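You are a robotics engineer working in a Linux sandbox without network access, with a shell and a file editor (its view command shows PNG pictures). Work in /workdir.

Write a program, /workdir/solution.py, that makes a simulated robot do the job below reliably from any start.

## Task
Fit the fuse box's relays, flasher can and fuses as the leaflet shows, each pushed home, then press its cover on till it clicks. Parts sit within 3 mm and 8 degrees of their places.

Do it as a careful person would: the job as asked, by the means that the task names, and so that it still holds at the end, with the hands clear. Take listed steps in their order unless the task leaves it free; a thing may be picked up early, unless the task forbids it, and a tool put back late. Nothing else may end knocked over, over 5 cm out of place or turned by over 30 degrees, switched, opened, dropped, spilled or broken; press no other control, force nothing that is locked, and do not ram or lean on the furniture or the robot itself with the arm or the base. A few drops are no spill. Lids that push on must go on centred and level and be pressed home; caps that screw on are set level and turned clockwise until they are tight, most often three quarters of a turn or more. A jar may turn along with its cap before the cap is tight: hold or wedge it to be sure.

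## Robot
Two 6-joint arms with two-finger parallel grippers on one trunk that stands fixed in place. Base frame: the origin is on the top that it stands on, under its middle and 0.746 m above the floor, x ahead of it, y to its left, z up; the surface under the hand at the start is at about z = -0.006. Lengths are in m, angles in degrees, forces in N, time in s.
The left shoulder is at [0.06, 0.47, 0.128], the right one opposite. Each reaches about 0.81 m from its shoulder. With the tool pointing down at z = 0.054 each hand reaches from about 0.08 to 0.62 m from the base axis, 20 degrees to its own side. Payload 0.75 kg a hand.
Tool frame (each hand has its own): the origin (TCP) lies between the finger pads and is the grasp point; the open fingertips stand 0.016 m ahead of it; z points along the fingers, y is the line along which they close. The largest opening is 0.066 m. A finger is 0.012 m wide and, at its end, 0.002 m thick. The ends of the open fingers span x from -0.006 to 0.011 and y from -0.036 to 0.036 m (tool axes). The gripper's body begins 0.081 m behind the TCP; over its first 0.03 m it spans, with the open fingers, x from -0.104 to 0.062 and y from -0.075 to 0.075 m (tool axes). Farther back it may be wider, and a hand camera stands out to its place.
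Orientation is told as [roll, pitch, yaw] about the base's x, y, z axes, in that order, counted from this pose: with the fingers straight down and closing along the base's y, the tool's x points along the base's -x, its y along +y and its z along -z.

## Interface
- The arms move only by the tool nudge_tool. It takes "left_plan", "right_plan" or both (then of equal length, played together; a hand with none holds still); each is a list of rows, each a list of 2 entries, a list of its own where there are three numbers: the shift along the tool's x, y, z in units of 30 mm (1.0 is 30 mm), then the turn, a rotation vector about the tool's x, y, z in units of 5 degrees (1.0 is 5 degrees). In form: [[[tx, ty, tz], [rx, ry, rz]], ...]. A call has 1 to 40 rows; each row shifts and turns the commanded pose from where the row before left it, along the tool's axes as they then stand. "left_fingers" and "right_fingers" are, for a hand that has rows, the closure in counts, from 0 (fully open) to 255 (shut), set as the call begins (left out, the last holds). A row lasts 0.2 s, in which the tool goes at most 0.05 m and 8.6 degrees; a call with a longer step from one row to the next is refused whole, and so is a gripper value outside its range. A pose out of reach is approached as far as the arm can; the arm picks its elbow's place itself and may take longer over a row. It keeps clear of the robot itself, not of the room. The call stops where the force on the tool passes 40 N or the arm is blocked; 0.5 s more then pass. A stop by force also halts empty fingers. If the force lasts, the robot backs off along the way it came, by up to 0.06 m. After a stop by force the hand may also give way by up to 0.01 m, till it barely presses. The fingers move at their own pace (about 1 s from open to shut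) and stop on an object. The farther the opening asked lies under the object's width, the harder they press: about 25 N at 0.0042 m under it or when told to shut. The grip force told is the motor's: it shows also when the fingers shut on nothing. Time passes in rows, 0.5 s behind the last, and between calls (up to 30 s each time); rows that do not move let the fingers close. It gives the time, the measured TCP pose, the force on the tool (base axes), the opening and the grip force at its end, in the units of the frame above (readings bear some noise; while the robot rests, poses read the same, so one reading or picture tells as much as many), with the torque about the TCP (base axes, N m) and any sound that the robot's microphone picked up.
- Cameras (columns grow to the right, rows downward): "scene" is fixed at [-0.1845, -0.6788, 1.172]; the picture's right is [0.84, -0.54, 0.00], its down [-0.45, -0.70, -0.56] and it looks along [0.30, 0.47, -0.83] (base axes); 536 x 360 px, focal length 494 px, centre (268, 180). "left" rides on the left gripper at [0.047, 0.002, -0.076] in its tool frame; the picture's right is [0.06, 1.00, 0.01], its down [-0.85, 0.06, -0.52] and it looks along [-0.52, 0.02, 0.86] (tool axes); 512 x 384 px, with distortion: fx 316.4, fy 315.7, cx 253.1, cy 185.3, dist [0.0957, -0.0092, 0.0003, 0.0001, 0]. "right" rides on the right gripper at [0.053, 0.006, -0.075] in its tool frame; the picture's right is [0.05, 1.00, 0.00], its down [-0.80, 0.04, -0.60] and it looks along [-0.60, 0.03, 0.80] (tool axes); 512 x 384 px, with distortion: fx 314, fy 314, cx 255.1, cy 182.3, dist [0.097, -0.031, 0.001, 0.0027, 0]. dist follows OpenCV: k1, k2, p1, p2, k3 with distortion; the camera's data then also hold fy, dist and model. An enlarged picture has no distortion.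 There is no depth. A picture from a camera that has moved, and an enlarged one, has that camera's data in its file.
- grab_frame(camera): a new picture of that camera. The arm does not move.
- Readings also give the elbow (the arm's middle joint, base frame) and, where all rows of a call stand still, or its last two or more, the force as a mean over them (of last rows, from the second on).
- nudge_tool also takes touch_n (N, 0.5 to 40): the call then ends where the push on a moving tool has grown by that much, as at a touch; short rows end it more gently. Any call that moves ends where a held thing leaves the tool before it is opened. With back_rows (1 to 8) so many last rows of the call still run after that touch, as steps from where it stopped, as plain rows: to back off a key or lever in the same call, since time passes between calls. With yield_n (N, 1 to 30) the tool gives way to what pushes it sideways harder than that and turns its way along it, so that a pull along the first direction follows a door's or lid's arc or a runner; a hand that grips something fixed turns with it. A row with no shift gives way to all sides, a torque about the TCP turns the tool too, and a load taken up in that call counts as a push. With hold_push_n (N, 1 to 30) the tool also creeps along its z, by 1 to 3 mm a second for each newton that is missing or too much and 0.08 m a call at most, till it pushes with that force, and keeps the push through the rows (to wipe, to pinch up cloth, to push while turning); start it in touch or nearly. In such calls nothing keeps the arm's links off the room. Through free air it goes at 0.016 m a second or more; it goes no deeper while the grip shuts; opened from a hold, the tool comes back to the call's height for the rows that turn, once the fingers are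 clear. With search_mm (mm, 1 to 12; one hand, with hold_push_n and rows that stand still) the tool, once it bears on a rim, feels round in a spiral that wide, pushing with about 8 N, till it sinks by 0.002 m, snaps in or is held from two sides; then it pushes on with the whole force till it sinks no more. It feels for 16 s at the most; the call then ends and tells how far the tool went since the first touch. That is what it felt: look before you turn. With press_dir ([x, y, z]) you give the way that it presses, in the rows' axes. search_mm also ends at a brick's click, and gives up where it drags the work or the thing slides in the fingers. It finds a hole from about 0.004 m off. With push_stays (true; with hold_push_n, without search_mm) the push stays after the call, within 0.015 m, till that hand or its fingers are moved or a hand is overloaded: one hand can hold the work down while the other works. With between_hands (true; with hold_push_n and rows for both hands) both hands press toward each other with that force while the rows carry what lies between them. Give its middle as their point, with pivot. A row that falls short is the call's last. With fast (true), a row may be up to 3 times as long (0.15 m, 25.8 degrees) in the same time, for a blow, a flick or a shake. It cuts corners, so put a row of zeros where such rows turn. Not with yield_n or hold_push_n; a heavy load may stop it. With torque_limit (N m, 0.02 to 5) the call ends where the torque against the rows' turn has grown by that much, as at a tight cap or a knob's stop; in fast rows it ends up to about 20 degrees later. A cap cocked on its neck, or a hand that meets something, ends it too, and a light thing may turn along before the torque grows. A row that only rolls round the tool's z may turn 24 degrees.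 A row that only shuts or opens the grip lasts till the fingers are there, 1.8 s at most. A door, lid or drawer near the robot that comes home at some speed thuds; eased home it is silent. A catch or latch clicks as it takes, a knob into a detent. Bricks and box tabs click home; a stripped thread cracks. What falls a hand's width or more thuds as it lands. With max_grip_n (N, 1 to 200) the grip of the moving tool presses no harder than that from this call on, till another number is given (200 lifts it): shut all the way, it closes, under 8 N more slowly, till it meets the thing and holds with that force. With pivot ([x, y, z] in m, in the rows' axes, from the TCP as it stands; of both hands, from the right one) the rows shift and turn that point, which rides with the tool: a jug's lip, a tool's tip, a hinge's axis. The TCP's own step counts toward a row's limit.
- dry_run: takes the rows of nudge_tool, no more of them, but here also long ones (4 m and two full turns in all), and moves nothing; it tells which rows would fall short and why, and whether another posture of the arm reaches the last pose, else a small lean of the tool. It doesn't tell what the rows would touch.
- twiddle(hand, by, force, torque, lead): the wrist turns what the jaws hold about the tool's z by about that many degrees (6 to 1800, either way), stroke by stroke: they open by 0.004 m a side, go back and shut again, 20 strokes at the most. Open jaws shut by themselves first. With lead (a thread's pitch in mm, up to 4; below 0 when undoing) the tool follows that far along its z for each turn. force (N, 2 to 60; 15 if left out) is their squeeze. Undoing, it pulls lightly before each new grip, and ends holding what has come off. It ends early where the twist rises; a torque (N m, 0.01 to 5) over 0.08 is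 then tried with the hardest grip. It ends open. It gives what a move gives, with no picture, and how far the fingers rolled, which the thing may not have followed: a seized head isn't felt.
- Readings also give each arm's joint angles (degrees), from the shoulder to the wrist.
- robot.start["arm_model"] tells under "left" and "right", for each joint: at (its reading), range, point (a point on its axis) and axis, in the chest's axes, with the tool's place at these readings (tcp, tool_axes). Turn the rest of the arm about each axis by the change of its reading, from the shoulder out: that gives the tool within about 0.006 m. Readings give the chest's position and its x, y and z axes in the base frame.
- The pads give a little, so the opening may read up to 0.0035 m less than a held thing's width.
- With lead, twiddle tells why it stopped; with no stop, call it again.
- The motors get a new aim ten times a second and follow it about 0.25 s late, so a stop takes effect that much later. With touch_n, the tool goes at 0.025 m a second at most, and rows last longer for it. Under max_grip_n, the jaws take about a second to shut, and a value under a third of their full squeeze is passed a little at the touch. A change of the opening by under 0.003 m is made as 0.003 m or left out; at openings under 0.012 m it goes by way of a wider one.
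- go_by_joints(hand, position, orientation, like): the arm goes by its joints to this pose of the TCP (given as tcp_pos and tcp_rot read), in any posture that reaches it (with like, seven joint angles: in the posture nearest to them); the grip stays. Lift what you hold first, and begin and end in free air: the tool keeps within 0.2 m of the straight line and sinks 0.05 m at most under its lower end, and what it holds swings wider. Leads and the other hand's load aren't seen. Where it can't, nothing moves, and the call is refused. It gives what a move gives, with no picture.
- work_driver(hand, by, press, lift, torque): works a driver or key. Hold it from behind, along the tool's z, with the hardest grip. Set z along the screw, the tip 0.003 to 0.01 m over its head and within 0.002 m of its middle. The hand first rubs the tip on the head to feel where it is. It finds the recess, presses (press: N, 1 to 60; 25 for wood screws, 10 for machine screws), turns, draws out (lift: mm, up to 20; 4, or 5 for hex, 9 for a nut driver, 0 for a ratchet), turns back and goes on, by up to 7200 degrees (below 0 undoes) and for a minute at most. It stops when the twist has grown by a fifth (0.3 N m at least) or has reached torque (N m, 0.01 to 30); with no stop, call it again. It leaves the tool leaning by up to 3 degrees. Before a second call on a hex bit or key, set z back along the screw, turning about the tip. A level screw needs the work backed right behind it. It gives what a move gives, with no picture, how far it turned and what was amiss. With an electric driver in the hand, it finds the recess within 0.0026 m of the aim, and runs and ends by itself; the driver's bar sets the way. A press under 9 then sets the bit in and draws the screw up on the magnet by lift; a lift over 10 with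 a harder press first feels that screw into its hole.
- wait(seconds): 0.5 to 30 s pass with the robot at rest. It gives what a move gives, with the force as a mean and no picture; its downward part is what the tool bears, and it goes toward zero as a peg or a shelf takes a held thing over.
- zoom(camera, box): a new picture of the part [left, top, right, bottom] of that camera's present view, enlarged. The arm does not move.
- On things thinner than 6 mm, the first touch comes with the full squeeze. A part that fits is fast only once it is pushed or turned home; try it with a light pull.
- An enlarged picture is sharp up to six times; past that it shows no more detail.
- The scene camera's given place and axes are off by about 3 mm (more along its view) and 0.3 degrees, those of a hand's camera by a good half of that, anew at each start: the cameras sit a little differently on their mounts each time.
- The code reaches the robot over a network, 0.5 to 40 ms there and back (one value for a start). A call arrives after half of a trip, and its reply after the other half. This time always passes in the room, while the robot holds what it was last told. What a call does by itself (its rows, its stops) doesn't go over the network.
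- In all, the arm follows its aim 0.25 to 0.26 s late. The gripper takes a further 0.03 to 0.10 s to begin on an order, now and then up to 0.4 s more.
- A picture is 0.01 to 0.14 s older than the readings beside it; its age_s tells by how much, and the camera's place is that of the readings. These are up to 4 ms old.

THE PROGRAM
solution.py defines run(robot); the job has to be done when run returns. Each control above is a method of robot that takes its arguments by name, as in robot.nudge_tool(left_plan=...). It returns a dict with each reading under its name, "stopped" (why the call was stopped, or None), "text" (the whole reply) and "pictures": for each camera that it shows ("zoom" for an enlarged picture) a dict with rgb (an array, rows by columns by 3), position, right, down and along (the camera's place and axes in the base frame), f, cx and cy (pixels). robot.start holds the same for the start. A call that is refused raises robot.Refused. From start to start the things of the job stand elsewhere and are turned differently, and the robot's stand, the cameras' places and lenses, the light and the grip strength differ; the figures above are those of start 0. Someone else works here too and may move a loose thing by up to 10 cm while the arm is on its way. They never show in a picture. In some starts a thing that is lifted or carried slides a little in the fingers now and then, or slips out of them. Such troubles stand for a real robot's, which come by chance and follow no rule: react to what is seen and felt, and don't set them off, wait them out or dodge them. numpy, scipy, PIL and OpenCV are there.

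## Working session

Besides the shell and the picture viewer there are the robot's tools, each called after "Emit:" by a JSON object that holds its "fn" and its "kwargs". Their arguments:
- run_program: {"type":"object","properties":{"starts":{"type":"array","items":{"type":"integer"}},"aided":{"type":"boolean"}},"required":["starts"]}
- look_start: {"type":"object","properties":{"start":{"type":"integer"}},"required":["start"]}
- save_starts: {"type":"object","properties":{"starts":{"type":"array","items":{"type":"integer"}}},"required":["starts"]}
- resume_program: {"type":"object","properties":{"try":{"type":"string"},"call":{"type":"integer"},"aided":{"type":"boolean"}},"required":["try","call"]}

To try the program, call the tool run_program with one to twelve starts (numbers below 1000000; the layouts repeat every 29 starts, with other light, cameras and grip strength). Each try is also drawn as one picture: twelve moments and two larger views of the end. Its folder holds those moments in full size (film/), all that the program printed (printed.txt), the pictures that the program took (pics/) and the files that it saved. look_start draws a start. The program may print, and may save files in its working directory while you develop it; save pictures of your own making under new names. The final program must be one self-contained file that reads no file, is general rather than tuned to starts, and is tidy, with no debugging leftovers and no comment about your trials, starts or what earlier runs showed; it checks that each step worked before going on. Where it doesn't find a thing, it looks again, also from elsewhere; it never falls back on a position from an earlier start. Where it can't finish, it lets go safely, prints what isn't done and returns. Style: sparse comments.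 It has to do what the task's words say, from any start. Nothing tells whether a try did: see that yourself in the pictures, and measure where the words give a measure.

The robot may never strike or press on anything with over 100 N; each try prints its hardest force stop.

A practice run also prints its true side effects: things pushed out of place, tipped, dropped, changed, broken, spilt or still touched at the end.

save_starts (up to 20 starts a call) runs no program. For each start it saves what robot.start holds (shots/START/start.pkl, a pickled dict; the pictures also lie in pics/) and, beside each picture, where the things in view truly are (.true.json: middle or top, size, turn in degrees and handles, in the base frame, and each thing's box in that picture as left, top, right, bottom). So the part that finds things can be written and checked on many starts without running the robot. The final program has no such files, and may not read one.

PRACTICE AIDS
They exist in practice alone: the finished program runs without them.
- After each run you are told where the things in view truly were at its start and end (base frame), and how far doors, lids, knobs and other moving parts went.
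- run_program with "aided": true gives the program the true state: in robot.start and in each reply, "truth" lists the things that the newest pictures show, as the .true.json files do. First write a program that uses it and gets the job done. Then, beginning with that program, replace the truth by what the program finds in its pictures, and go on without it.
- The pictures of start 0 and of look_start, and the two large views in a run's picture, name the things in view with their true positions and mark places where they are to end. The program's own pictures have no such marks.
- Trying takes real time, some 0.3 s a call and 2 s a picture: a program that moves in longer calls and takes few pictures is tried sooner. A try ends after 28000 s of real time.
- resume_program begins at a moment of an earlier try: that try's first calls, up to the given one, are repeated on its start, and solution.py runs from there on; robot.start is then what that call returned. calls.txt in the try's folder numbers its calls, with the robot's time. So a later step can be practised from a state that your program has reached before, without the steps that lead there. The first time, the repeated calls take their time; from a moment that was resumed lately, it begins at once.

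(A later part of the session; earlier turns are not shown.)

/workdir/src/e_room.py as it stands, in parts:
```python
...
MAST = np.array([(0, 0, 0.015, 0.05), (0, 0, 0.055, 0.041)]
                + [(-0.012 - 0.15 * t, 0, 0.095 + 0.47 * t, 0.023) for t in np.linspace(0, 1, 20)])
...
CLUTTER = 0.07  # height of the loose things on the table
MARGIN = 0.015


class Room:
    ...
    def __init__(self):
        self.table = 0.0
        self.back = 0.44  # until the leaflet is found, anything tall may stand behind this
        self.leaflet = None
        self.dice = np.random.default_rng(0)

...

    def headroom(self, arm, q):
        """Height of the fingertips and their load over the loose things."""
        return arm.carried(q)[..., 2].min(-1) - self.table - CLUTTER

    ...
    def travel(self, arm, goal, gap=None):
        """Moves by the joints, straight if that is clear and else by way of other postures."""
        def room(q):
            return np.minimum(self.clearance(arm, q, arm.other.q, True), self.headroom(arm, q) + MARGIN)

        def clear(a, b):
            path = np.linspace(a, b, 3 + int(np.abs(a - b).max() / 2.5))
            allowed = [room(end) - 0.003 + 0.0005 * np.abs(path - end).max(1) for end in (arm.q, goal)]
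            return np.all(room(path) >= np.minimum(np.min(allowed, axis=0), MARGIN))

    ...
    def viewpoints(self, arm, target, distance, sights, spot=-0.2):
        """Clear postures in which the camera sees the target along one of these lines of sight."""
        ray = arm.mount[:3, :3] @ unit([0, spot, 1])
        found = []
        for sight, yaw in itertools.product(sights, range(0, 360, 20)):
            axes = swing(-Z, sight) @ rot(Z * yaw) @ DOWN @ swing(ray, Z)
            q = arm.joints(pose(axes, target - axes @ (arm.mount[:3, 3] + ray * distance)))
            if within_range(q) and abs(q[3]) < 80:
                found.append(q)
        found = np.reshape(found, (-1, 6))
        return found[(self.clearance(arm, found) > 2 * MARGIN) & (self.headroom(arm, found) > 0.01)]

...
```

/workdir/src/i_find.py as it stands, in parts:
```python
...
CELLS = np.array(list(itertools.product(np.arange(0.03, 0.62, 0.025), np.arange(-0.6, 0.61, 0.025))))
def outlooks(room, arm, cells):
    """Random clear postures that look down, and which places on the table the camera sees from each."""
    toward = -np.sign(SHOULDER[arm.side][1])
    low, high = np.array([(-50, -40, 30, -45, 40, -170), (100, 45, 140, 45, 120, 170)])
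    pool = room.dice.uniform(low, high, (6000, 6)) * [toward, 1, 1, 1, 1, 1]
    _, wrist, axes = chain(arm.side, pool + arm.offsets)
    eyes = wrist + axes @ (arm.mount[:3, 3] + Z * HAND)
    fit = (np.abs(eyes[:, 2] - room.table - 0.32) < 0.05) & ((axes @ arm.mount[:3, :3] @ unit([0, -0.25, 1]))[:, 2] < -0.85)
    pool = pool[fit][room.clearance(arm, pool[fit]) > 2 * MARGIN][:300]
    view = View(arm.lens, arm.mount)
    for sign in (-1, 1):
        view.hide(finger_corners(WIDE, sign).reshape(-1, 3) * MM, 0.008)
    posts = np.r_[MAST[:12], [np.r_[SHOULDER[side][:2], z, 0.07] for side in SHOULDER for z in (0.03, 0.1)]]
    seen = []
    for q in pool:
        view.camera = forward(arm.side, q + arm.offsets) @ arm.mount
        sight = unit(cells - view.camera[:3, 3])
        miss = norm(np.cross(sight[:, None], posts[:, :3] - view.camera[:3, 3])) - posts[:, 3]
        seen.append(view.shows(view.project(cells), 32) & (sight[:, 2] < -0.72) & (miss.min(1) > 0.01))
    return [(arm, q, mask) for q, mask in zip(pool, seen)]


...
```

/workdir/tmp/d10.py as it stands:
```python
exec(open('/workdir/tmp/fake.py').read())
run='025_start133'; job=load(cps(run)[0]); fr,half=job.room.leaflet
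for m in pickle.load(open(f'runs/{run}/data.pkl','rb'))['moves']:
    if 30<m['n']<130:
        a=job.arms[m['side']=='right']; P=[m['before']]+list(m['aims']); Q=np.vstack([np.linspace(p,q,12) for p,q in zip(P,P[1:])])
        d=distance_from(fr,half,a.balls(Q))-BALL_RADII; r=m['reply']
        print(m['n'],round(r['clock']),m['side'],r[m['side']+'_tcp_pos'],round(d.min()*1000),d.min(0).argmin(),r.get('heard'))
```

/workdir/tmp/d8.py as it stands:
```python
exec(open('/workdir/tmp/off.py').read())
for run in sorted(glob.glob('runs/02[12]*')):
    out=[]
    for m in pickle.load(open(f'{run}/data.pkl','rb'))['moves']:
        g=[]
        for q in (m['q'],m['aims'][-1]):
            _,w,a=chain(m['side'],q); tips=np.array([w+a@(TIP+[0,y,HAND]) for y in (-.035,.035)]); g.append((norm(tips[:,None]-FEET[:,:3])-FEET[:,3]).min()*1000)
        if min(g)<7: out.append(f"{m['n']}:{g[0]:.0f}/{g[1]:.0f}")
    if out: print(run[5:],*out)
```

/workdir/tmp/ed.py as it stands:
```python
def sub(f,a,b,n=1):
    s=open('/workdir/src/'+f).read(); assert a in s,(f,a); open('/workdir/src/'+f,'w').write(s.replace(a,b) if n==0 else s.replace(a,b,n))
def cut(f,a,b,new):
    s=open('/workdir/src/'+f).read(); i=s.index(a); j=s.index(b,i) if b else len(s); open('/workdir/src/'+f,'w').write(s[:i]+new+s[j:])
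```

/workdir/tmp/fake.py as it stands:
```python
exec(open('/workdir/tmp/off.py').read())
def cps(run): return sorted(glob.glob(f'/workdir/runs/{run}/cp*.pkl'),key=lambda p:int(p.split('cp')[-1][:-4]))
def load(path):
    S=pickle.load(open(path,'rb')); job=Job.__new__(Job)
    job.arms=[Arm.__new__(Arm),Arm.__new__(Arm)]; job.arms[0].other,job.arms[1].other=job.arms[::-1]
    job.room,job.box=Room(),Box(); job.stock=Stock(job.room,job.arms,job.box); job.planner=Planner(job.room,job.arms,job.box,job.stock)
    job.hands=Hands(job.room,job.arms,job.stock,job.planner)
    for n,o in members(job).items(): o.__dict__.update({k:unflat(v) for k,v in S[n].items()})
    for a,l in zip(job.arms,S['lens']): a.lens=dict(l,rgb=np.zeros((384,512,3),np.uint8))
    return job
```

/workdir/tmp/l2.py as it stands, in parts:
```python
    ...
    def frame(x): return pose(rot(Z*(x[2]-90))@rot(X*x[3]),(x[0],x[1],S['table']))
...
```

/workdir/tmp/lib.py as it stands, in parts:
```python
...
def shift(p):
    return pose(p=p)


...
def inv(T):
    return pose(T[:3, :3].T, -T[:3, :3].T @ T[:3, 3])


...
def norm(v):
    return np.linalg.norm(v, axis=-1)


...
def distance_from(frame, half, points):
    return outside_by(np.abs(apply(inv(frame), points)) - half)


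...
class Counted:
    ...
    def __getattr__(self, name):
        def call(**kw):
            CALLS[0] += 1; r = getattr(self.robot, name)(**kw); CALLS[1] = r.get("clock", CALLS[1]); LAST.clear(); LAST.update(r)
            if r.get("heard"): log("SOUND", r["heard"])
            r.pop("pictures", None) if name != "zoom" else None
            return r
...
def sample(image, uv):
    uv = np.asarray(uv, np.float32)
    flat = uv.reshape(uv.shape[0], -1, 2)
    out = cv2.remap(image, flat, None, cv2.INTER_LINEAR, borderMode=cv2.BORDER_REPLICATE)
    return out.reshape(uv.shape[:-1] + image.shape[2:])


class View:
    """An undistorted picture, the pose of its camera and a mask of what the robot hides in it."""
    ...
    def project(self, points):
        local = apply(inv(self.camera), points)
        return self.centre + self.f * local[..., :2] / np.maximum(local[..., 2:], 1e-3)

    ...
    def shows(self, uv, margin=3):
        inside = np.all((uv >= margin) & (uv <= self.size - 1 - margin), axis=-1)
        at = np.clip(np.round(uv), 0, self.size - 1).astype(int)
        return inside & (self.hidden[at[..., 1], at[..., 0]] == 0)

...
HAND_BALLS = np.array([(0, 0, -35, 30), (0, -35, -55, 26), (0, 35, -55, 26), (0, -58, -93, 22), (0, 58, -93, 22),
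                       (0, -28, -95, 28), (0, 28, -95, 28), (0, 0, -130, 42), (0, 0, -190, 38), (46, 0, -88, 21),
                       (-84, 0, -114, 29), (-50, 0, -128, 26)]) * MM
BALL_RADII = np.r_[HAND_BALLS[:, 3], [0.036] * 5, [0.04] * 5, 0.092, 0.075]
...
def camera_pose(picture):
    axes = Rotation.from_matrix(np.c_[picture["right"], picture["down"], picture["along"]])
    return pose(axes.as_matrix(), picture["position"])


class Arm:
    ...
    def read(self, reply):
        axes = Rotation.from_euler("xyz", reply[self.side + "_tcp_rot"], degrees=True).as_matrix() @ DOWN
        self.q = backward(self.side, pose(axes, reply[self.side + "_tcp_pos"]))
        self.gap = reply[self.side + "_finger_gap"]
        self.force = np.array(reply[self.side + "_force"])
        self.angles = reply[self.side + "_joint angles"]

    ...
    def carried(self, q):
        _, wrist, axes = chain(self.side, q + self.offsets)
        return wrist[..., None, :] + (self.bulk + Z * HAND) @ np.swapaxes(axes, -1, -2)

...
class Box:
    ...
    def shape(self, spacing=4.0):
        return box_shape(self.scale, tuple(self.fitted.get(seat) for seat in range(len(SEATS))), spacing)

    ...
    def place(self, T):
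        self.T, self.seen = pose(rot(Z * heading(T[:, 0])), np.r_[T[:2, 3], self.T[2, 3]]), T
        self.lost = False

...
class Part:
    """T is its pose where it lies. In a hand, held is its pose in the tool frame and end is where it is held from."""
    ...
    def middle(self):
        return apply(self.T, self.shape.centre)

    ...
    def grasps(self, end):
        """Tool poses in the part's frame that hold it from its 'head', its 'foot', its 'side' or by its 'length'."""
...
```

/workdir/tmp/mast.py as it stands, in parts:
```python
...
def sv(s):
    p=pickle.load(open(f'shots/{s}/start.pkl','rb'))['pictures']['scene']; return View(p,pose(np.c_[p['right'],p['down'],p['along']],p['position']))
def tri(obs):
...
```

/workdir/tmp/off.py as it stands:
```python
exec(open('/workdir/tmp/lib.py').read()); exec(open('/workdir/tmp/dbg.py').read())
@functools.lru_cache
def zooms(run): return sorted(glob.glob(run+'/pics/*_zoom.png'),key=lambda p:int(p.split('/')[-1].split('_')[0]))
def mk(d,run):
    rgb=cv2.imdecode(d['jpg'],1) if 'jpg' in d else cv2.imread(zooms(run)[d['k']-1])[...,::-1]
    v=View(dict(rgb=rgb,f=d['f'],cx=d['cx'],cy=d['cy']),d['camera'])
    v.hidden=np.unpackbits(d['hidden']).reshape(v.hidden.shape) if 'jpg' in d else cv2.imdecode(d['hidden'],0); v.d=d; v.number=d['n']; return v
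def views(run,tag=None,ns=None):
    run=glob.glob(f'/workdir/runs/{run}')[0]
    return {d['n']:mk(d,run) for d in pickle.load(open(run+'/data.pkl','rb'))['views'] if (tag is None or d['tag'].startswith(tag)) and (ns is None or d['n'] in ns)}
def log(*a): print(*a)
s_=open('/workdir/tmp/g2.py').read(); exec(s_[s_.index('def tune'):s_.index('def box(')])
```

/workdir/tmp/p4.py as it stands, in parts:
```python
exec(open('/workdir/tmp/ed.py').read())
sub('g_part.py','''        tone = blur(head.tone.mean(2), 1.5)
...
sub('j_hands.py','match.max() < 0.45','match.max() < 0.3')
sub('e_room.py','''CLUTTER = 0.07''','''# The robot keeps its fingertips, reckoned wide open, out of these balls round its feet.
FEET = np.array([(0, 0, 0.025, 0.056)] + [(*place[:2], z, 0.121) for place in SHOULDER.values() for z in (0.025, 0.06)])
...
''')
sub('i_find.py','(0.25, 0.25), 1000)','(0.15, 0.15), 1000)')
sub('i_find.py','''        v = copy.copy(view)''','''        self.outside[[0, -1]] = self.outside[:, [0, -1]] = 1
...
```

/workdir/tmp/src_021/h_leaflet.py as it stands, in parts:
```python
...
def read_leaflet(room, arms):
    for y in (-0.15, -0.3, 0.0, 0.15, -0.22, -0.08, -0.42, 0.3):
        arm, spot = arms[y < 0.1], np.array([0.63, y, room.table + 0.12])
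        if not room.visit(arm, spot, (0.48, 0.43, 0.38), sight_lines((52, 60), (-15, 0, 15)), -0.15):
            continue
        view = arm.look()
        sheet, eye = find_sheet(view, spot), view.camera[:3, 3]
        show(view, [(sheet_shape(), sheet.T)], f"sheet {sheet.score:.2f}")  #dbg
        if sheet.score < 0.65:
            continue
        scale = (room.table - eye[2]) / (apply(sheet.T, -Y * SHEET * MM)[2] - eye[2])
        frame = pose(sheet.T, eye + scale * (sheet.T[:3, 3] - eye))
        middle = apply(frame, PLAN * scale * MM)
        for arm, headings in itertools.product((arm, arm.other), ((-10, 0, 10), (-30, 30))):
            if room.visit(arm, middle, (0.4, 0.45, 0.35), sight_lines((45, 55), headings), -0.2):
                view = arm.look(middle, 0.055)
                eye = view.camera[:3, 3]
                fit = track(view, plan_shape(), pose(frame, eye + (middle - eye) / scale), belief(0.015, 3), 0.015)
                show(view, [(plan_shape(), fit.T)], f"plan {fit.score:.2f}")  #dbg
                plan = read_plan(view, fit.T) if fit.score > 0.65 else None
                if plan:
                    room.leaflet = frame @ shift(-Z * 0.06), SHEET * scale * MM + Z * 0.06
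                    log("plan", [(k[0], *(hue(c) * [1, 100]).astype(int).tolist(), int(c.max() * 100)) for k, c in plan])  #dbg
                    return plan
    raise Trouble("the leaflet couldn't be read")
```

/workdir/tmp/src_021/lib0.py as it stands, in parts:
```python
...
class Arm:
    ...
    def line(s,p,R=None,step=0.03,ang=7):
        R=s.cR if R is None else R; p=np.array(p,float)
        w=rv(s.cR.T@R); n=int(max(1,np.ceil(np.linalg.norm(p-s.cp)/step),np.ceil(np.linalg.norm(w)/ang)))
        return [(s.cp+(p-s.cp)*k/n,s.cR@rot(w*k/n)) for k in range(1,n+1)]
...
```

View /workdir/tmp/m.png

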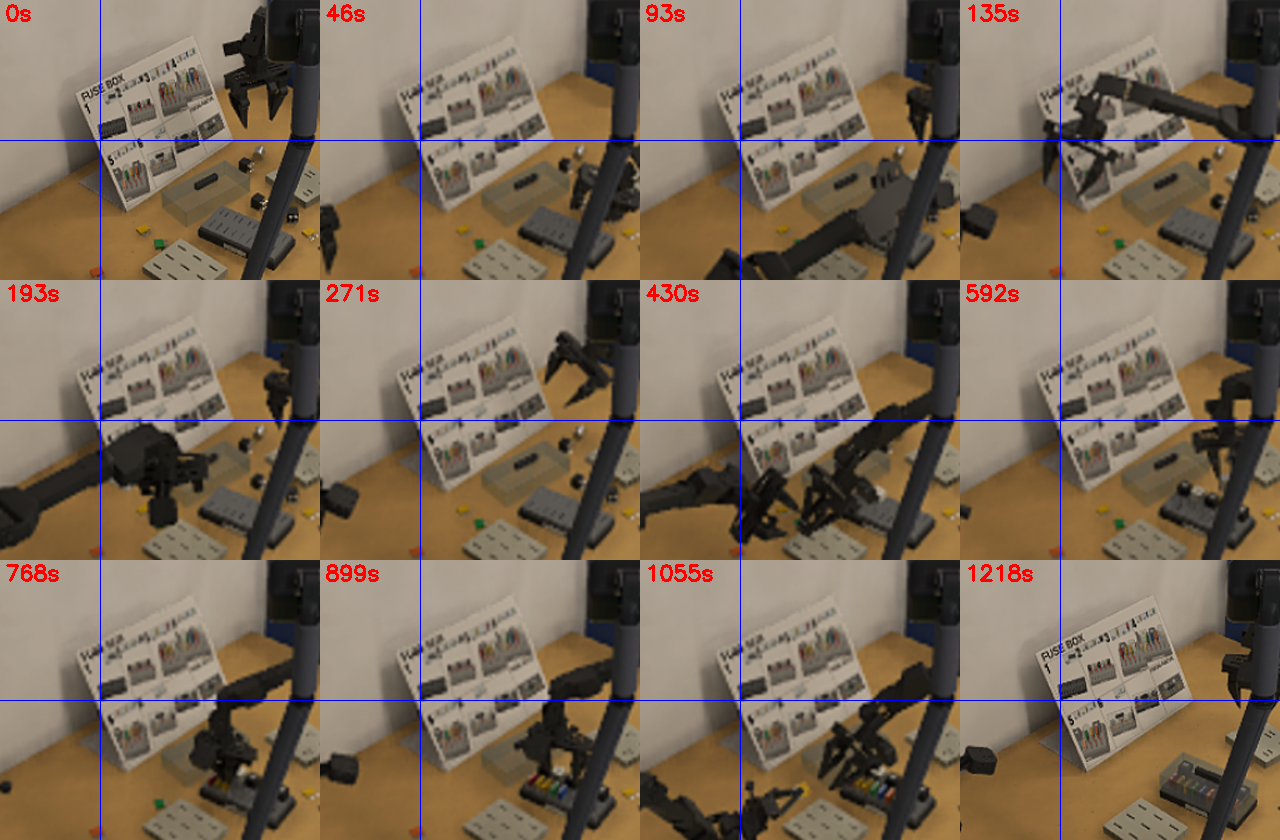

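```bash
cd /workdir && python - <<'E'
import cv2,glob,numpy as np
F=sorted(glob.glob('runs/025_start133/film/*.png')); I=[]
for f in F[:8]:
    im=cv2.imread(f); h,w=im.shape[:2]; c=cv2.resize(im[int(.3*h):int(.9*h),0:int(.3*w)],(200,280),interpolation=cv2.INTER_CUBIC); cv2.putText(c,f.split('_')[-1][:-4],(5,20),0,.7,(0,0,255),2); I.append(c)
cv2.imwrite('tmp/m.png',np.hstack(I))
E
python tmp/d10.py | tail -2; sed -i 's/30<m\[.n.\]<130/125<m["n"]<207/' tmp/d10.py; python tmp/d10.py | grep left; grep -l leaflet shots/*/pics/*.json shots/*/*.json 2>/dev/null | head -3
```

```text
125 184 right [0.2625, -0.3547, 0.2144] 381 2 None
126 187 left [0.35, 0.6741, 0.2834] 471 4 None
126 187 left [0.35, 0.6741, 0.2834] 471 4 None
130 193 left [0.2016, -0.0155, 0.2242] 305 0 None
132 196 left [0.2504, 0.3794, 0.2068] 370 0 None
137 200 left [0.1016, 0.6428, 0.2188] 477 4 None
142 205 left [0.503, 0.4929, 0.2337] 402 10 None
152 210 left [0.2618, 0.3519, 0.22] 399 10 None
188 254 left [0.3648, 0.3323, 0.2769] 407 4 None
204 270 left [0.2621, 0.35, 0.2199] 406 4 None
```

View /workdir/tmp/m.png

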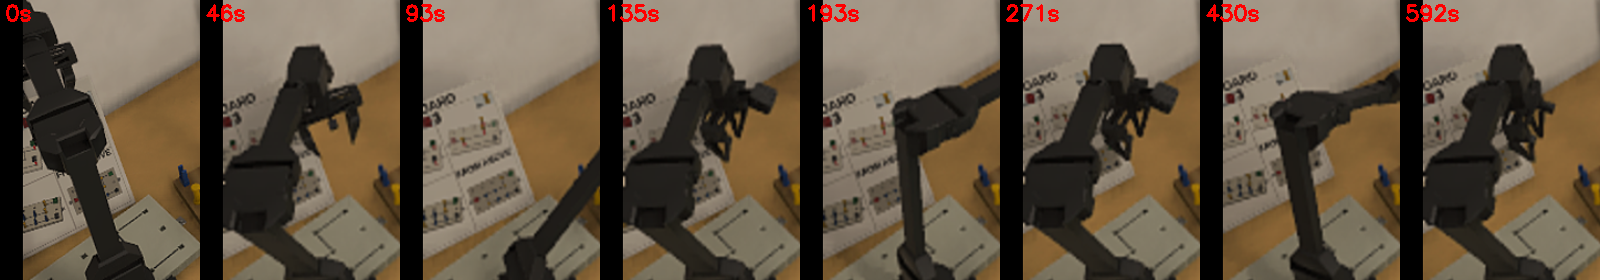

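```bash
cd /workdir && cat > tmp/d11.py <<'E'
exec(open('/workdir/tmp/off.py').read())
I=[]
for s in range(29):
    S=pickle.load(open(f'shots/{s}/start.pkl','rb')); p=S['pictures']['scene']; v=View(p,camera_pose(p))
    xs=np.arange(0.75,-0.1,-0.0055); ys=np.arange(1.0,-0.7,-0.0055)
    G=np.stack(np.meshgrid(xs,ys,[0],indexing='ij'),-1)[:,:,0]; uv=v.project(G); im=sample(v.rgb,uv)[...,::-1].copy(); im[~v.shows(uv,0)]=0
    im=(255*(im/255)**.75).astype(np.uint8)
    for x in (0.44,0.3): cv2.line(im,(0,int((.75-x)/.0055)),(400,int((.75-x)/.0055)),(0,0,255),1)
    for y in (0.47,0,-.47): cv2.line(im,(int((1-y)/.0055),0),(int((1-y)/.0055),400),(255,0,0),1)
    cv2.putText(im,str(s),(3,150),0,.5,(0,255,255),2); I.append(im)
I+=[0*I[0]]
cv2.imwrite('tmp/m.png',np.vstack([np.hstack(I[k:k+5]) for k in range(0,30,5)]))
E
python tmp/d11.py
```

```text
(no output)
```

View /workdir/tmp/m.png

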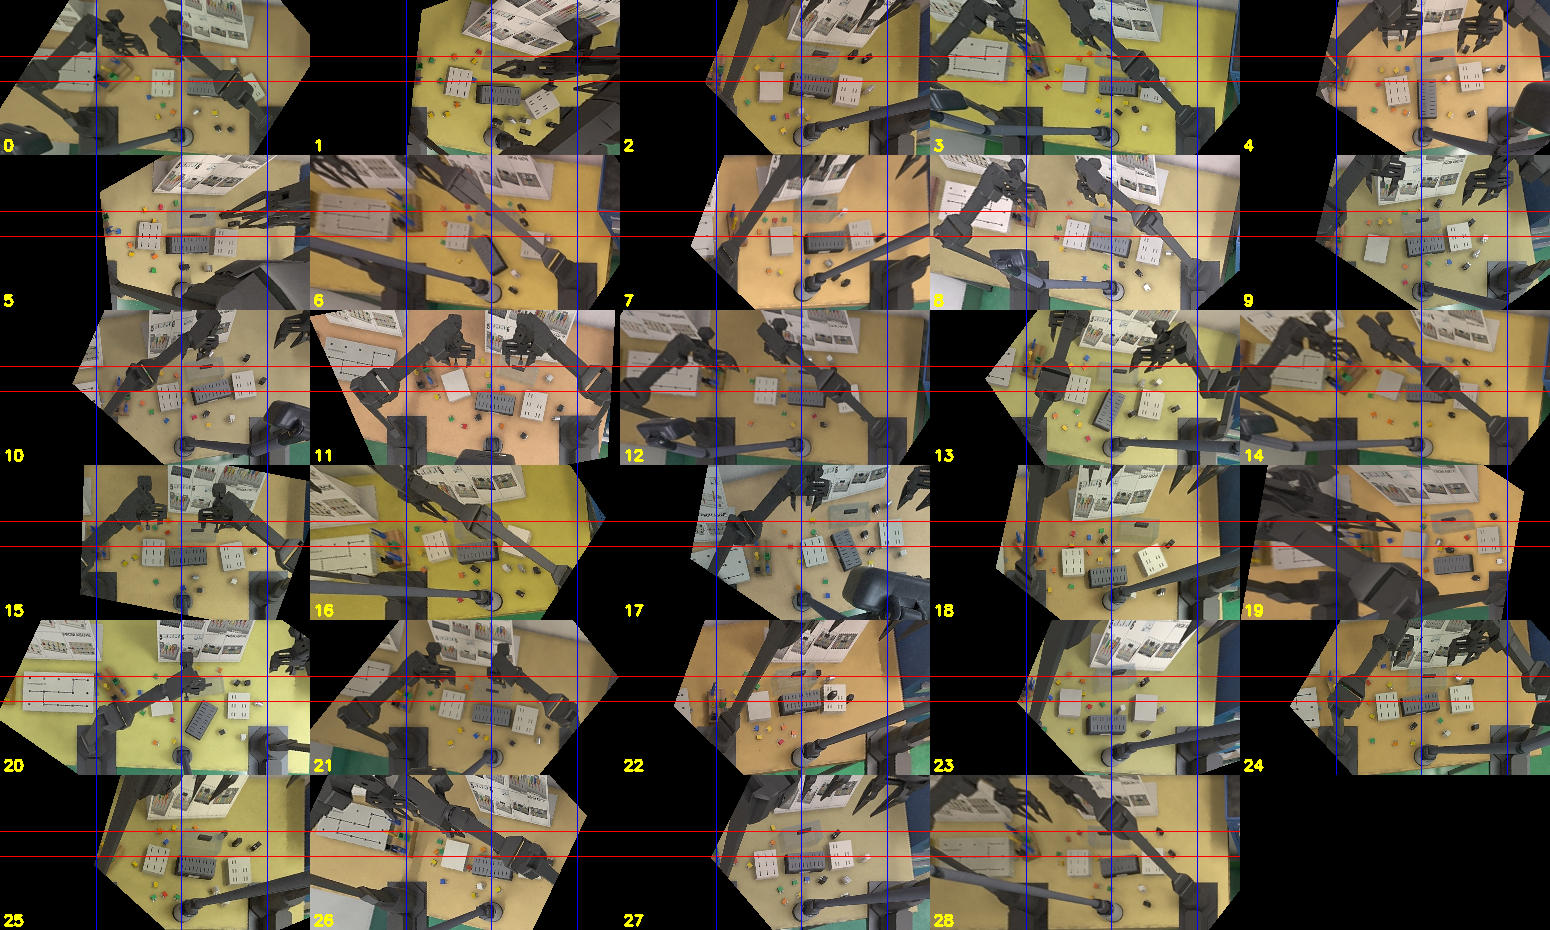

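```bash
cd /workdir && cat > tmp/p5.py <<'E'
exec(open('/workdir/tmp/ed.py').read())
cut('e_room.py','''        self.table = 0.0
''','''    def headroom''','''        self.table = self.middle = 0.0
        self.leaflet = None
        self.dice = np.random.default_rng(0)

    def from_stands(self, points, foot, lane):
        """Distance from leaflets that may lean back from this x on, beyond a lane round this job's place."""
        x, y, z = np.moveaxis(points - [foot, self.middle, self.table], -1, 0)
        return np.max([0.5 * z - 0.87 * x, z - 0.27, lane - np.abs(y)], axis=0)

    def clearance(self, arm, q, other=None, loaded=False):
        """Least distance of the arm, its fingertips aside, from the room, from itself and from the other arm."""
        balls, n = arm.balls(q), len(HAND_BALLS)
        points = np.concatenate([balls, arm.carried(q)], -2) if loaded else balls
        spheres = MAST if other is None else np.r_[MAST, np.c_[arm.other.balls(other), BALL_RADII]]
        gaps = (norm(points[..., None, :] - spheres[:, :3]) - spheres[:, 3]).min(-1)
        if self.leaflet is None:
            gaps = np.minimum(gaps, self.from_stands(points, 0.44, -np.inf))
        else:
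            gaps = np.min([gaps, self.from_stands(points, 0.44, LANE), distance_from(*self.leaflet, points)], axis=0)
        gaps -= np.pad(BALL_RADII, (0, gaps.shape[-1] - len(BALL_RADII)))
        low = balls[..., 3:-2, 2] - BALL_RADII[3:-2] - self.table - CLUTTER / 2
        own = norm(balls[..., :n, None, :] - balls[..., None, -7:, :]) - BALL_RADII[:n, None] - BALL_RADII[-7:]
        return np.min([gaps.min(-1), low.min(-1), own.min((-1, -2))], axis=0)

    def berth(self, arm, q):
        """Distance from the places beside this job's, where the arm goes only to fetch something."""
        return (self.from_stands(arm.balls(q), 0.22, LANE) - BALL_RADII).min(-1)

    def spacious(self, arm, q):
        return (self.clearance(arm, q) > 2 * MARGIN) & (self.berth(arm, q) > MARGIN) & (self.headroom(arm, q) > 0.01)

''')
sub('e_room.py','''MARGIN = 0.015
''','''LANE = 0.43  # half the width of the table that this job takes up
MARGIN = 0.015
''')
sub('e_room.py','''            return np.minimum(self.clearance(arm, q, arm.other.q, True), self.headroom(arm, q) + MARGIN)
''','''            return np.array([self.clearance(arm, q, arm.other.q, True), self.headroom(arm, q) + MARGIN, self.berth(arm, q) / 4 + MARGIN])
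''')
sub('e_room.py','''room(end) - 0.003''','''room(end[None]) - 0.003''')
sub('e_room.py','''found[(self.clearance(arm, found) > 2 * MARGIN) & (self.headroom(arm, found) > 0.01)]''','''found[self.spacious(arm, found)]''')
sub('i_find.py','room.clearance(arm, pool[fit]) > 2 * MARGIN','room.spacious(arm, pool[fit])')
sub('h_leaflet.py','''                    log("plan"''','''                    room.middle = frame[1, 3]
                    log("plan"''')
E
python tmp/p5.py && python build.py && cat > tmp/d12.py <<'E'
exec(open('/workdir/tmp/fake.py').read())
import sys
L=[]
def log(*a): L.append(a)
R=[]
for run in sorted(glob.glob('runs/'+sys.argv[1])):
    run=run[5:]; job=load(cps(run)[0]); job.room.middle=(job.room.leaflet[0]@shift(Z*.06))[1,3]; M=pickle.load(open(f'runs/{run}/data.pkl','rb'))['moves']
    qs={}
    for m in M:
        qs[m['side']]=m['q']
        if m['tag'] in('insert','hand','pick') and m['last'] and np.abs(m['q']-m['before']).max()>25:
            arm=job.arms[m['side']=='right']; arm.q=m['before']; arm.other.q=qs[arm.other.side]; p=Part('fuse',0.96); p.held=inv(p.grasps('side')[0]); arm.load=p if m['reply'][m['side']+'_gripper_force']>5 else None; arm.other.load=p if m['tag']=='hand' and not arm.load else None; arm.astray=arm.other.astray=False
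            out={}
            def steer(path,gap=None,a=arm): out['p']=[a.q]+path
            def osteer(path,gap=None,a=arm.other): a.q=path[-1]
            arm.steer=steer; arm.other.steer=osteer; L.clear(); t=time.time()
            try: job.room.travel(arm,m['q'])
            except Trouble as e: print(run,m['n'],e); continue
            R.append(L[-1][1] if L else 0)
            if R[-1]>14: print(run,m['n'],L,m['before'].round(),m['q'].round())
    cells=np.c_[CELLS,0*CELLS[:,0]]; S=np.array([mask for a in job.arms for _,_,mask in outlooks(job.room,a,cells)]).sum(0)
    print(run,'least seen part',min(S[norm(CELLS-p.middle[:2]).argmin()] for p in job.stock.parts),'unseen cells',(S==0).sum(),end='; ')
R=np.array(R); print(len(R),(R>0).sum(),R.max())
E
python tmp/d12.py '025*' | cut -c1-1200; sed -i "s/runs\/02\[12\]\*/runs\/025*/" tmp/d8.py; python tmp/d8.py;  grep -h " plan \(l\|r\)" runs/025_start133/log.txt | awk '$6>4' | cut -c1-130
```

```text
2158 lines
025_start120 191 [('travel attempts', 22)] [ 33. -24. 115.  -3.  87. 101.] [  8.  -2. 121.  -2.  60. -67.]
025_start120 least seen part 46 unseen cells 52; 025_start121 least seen part 41 unseen cells 52; 025_start123 least seen part 56 unseen cells 52; 025_start124 least seen part 39 unseen cells 52; 025_start126 198 [('travel attempts', 44)] [-23. -11. 107.  24.  58. 166.] [  9.  -4. 124.   1.  59. -54.]
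025_start126 least seen part 30 unseen cells 52; 025_start130 least seen part 16 unseen cells 52; 025_start133 676 [('travel attempts', 32)] [-31. -24. 115.   1.  89.  78.] [-51.  28.  78.   4.  73. 137.]
025_start133 least seen part 53 unseen cells 52; 025_start138 least seen part 29 unseen cells 52; 025_start139 454 [('travel attempts', 18)] [ -30.  -24.  115.   -2.   90. -101.] [-26.  -1. 119.  -1.  66.  24.]
025_start139 least seen part 34 unseen cells 52; 025_start140 least seen part 32 unseen cells 52; 025_start142 626 [('travel attempts', 24)] [ -31.  -24.  115.   -1.   89. -101.] [-29.  10. 105.  -1.  68. 163.]
025_start142 711 [('travel attempts', 16)] [-35.  -4. 122.   5.  60. 101.] [ -51.   18.   98.  -49.   36. -111.]
025_start142 least seen part 44 unseen cells 52; 025_start144 least seen part 46 unseen cells 53; 1087 40 44
025_start133 820:7/6 824:7/19 831:5/4 832:6/7
025_start138 227:7/5 229:7/5
[490 661s] plan left side 6.1621 3.9621 [1.   0.09 0.  ] [0. 0. 1.] [230.26  11.75   3.97] {('l', 'head'): (4.0, 'foot'), ('r', 'h
[815 1094s] plan left side 4.622 0.0 [ 0.98 -0.05 -0.2 ] [-0.21 -0.25 -0.94] [80.08 28.36  4.03] {('l', 'head'): (4.0, 'foot'), ('
[826 1107s] plan left side 5.2221 0.0 [ 0.98 -0.05 -0.2 ] [-0.21 -0.25 -0.94] [79.1  26.41  0.3 ] {('l', 'head'): (4.0, 'foot'), (
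```

```bash
cd /workdir; ls; wc -l src/*.py; cat build.py; grep -n "FEET" src/*.py
```

```text
build.py
pics
runs
shots
solution.py
src
start0
tmp
   110 src/a_geom.py
   164 src/b_shape.py
   208 src/c_view.py
   243 src/d_arm.py
    85 src/dev.py
    16 src/e1.py
    27 src/e2.py
    19 src/e3.py
    21 src/e4.py
    27 src/e5.py
   146 src/e_room.py
   152 src/f_box.py
   108 src/g_part.py
   102 src/h_leaflet.py
   279 src/i_find.py
   356 src/j_hands.py
   203 src/k_job.py
    72 src/lib0.py
     5 src/t1.py
    60 src/t2.py
    18 src/t3.py
     9 src/t4.py
    13 src/t5.py
    20 src/t6.py
    17 src/t7.py
    18 src/t8.py
  2498 total
import sys,glob,re
# build.py [final | extra.py]
arg=sys.argv[1] if len(sys.argv)>1 else ''
parts=[open(f).read() for f in sorted(glob.glob('/workdir/src/[a-z]_*.py'))]
if arg=='final':
    s=''.join(l for l in ''.join(parts).splitlines(True) if '#dbg' not in l).rstrip()+'\n'
else:
    s=parts[0]+open('/workdir/src/dev.py').read()+''.join(parts[1:])
    open('/workdir/tmp/lib.py','w').write(s)
    s+=(open(arg).read() if arg else '')+'\nrun = devrun(run)\n'
open('/workdir/solution.py','w').write(s); compile(s,'solution.py','exec'); print(len(s.splitlines()),'lines')
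src/e_room.py:6:FEET = np.array([(0, 0, 0.025, 0.056)] + [(*place[:2], z, 0.121) for place in SHOULDER.values() for z in (0.025, 0.06)])
src/e_room.py:104:        cramped = np.interp((norm(tips[:, None] - FEET[:, :3]) - FEET[:, 3]).min() / MM, (-10, 0, 6), (15, 6, 0))
```

```bash
cd /workdir; cat src/e_room.py
```

```text
# ---------------------------------------------------------------- getting about

MAST = np.array([(0, 0, 0.015, 0.05), (0, 0, 0.055, 0.041)]
                + [(-0.012 - 0.15 * t, 0, 0.095 + 0.47 * t, 0.023) for t in np.linspace(0, 1, 20)])
# The robot keeps its fingertips, reckoned wide open, out of these balls round its feet.
FEET = np.array([(0, 0, 0.025, 0.056)] + [(*place[:2], z, 0.121) for place in SHOULDER.values() for z in (0.025, 0.06)])
CLUTTER = 0.07  # height of the loose things on the table
LANE = 0.43  # half the width of the table that this job takes up
MARGIN = 0.015


class Room:
    """What the arms have to keep clear of, and ways round it."""

    def __init__(self):
        self.table = self.middle = 0.0
        self.leaflet = None
        self.dice = np.random.default_rng(0)

    def from_stands(self, points, foot, lane):
        """Distance from leaflets that may lean back from this x on, beyond a lane round this job's place."""
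        x, y, z = np.moveaxis(points - [foot, self.middle, self.table], -1, 0)
        return np.max([0.5 * z - 0.87 * x, z - 0.27, lane - np.abs(y)], axis=0)

    def clearance(self, arm, q, other=None, loaded=False):
        """Least distance of the arm, its fingertips aside, from the room, from itself and from the other arm."""
        balls, n = arm.balls(q), len(HAND_BALLS)
        points = np.concatenate([balls, arm.carried(q)], -2) if loaded else balls
        spheres = MAST if other is None else np.r_[MAST, np.c_[arm.other.balls(other), BALL_RADII]]
        gaps = (norm(points[..., None, :] - spheres[:, :3]) - spheres[:, 3]).min(-1)
        if self.leaflet is None:
            gaps = np.minimum(gaps, self.from_stands(points, 0.44, -np.inf))
        else:
            gaps = np.min([gaps, self.from_stands(points, 0.44, LANE), distance_from(*self.leaflet, points)], axis=0)
        gaps -= np.pad(BALL_RADII, (0, gaps.shape[-1] - len(BALL_RADII)))
        low = balls[..., 3:-2, 2] - BALL_RADII[3:-2] - self.table - CLUTTER / 2
        own = norm(balls[..., :n, None, :] - balls[..., None, -7:, :]) - BALL_RADII[:n, None] - BALL_RADII[-7:]
        return np.min([gaps.min(-1), low.min(-1), own.min((-1, -2))], axis=0)

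    def berth(self, arm, q):
        """Distance from the places beside this job's, where the arm goes only to fetch something."""
        return (self.from_stands(arm.balls(q), 0.22, LANE) - BALL_RADII).min(-1)

    def spacious(self, arm, q):
        return (self.clearance(arm, q) > 2 * MARGIN) & (self.berth(arm, q) > MARGIN) & (self.headroom(arm, q) > 0.01)

    def headroom(self, arm, q):
        """Height of the fingertips and their load over the loose things."""
        return arm.carried(q)[..., 2].min(-1) - self.table - CLUTTER

    def detours(self, arm, goal):
        """Lists of postures to pass on the way to a goal, the plainest first; a load isn't swung wide."""
        for arch in (0, 0.02, 0.04, 0.07) if arm.load else ():
            yield list(arm.beeline(goal, arch))
        for attempt in range(400):
            spread = min(attempt / 40, 1.5) * np.array([15, 12, 12, 10, 15, 40])
            lift = min(attempt, 8) * np.array([0, -1.5, 0, 0, 1.5, 0])
            yield [arm.q + t * (goal - arm.q) + lift + spread * self.dice.normal(size=6)
                   for t in ((), (0.5,), (0.15, 0.85))[attempt and 2 - attempt % 2]]

    def travel(self, arm, goal, gap=None):
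        """Moves by the joints, straight if that is clear and else by way of other postures."""
        def room(q):
            return np.array([self.clearance(arm, q, arm.other.q, True), self.headroom(arm, q) + MARGIN, self.berth(arm, q) / 4 + MARGIN])

        def clear(a, b):
            path = np.linspace(a, b, 3 + int(np.abs(a - b).max() / 2.5))
            allowed = [room(end[None]) - 0.003 + 0.0005 * np.abs(path - end).max(1) for end in (arm.q, goal)]
            return np.all(room(path) >= np.minimum(np.min(allowed, axis=0), MARGIN))

        if self.headroom(arm, arm.q) > -0.01:
            arm.regain()
        if self.clearance(arm, goal, arm.other.q) < min(self.clearance(arm, goal), MARGIN) - 1e-6 and not arm.other.load:
            self.park(arm.other)
        for attempt, vias in enumerate(self.detours(arm, goal)):
            route = [arm.q, *np.clip(np.reshape(vias, (-1, 6)), JOINT_LOW, JOINT_HIGH), goal]
            if all(clear(a, b) for a, b in zip(route, route[1:])):
                ease = min(0.3, 2.0 / max(np.abs(goal - route[-2])[:3].max(), 1))
                if attempt > 3: log("travel attempts", attempt)  #dbg
                return arm.steer(route[1:-1] + [goal + ease * (route[-2] - goal), goal], gap)
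            if attempt == 12 and not arm.other.load and not self.parked(arm.other):
                self.park(arm.other)
        raise Trouble(f"no clear way for the {arm.side} arm")

    def above(self, arm, T, bulk=None, least=0.05):
        """A pose over T that clears the loose things, leaning outward if the arm needs that to reach it."""
        tip, bulk = apply(T, TIP), arm.bulk if bulk is None else bulk
        outward = unit(np.cross(tip - SHOULDER[arm.side], Z))
        for lean in (0, 5, 10, 15, 20, -5, -10, -20):
            P = turn(outward * lean, tip) @ T
            P = shift(Z * max(self.table + CLUTTER + 0.005 - apply(P, bulk)[:, 2].min(), least)) @ P
            if within_range(arm.joints(P)):
                return P

    def strain(self, arm, poses):
        """How awkward these tool poses are for an arm: 0 is easy, infinite is impossible."""
        q = np.array([arm.joints(T) for T in poses if T is not None])
        if len(q) < len(poses) or not within_range(q) or np.ptp(q, axis=0).max() > 60:
            return np.inf
        room = self.clearance(arm, q).min()
        edge = np.minimum(q - JOINT_LOW, JOINT_HIGH - q).min(0)
        _, wrist, axes = chain(arm.side, q)
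        tips = np.vstack([wrist + axes @ (TIP + [0, y, HAND]) for y in (-0.035, 0.035)])
        cramped = np.interp((norm(tips[:, None] - FEET[:, :3]) - FEET[:, 3]).min() / MM, (-10, 0, 6), (15, 6, 0))
        cramped += np.inf if room < 0.002 else 2 * max(1 - room / 0.025, 0)
        return cramped + np.clip(1 - edge / [5, 5, 20, 5, 8, 8], 0, 1).sum()

    def rest(self, arm):
        side = np.sign(SHOULDER[arm.side][1])
        return arm.joints(pose(rot(Z * -30 * side) @ DOWN, (0.26, 0.35 * side, 0.22)))

    def parked(self, arm):
        return np.abs(arm.q - self.rest(arm))[:5].max() < 8

    def park(self, arm):
        if not self.parked(arm):
            goal = self.rest(arm)
            goal[5] = np.clip(arm.q[5], -100, 100)
            self.travel(arm, goal, None if arm.load else WIDE)

    def viewpoints(self, arm, target, distance, sights, spot=-0.2):
        """Clear postures in which the camera sees the target along one of these lines of sight."""
        ray = arm.mount[:3, :3] @ unit([0, spot, 1])
        found = []
        for sight, yaw in itertools.product(sights, range(0, 360, 20)):
            axes = swing(-Z, sight) @ rot(Z * yaw) @ DOWN @ swing(ray, Z)
            q = arm.joints(pose(axes, target - axes @ (arm.mount[:3, 3] + ray * distance)))
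            if within_range(q) and abs(q[3]) < 80:
                found.append(q)
        found = np.reshape(found, (-1, 6))
        return found[self.spacious(arm, found)]

    def visit(self, arm, target, distances, sights, spot=-0.2):
        """Goes to the nearest such posture; False where there is none."""
        for distance in distances:
            found = self.viewpoints(arm, target, distance, sights, spot)
            if len(found):
                self.travel(arm, found[norm((found - arm.q) * [1, 1, 1, 1, 1, 0.5]).argmin()], WIDE)
                return True
        return False


def sight_lines(tilts, headings=range(0, 360, 45)):
    return [rot(Z * h) @ rot(-Y * tilt) @ -Z for tilt in tilts for h in (headings if tilt else [0])]
```

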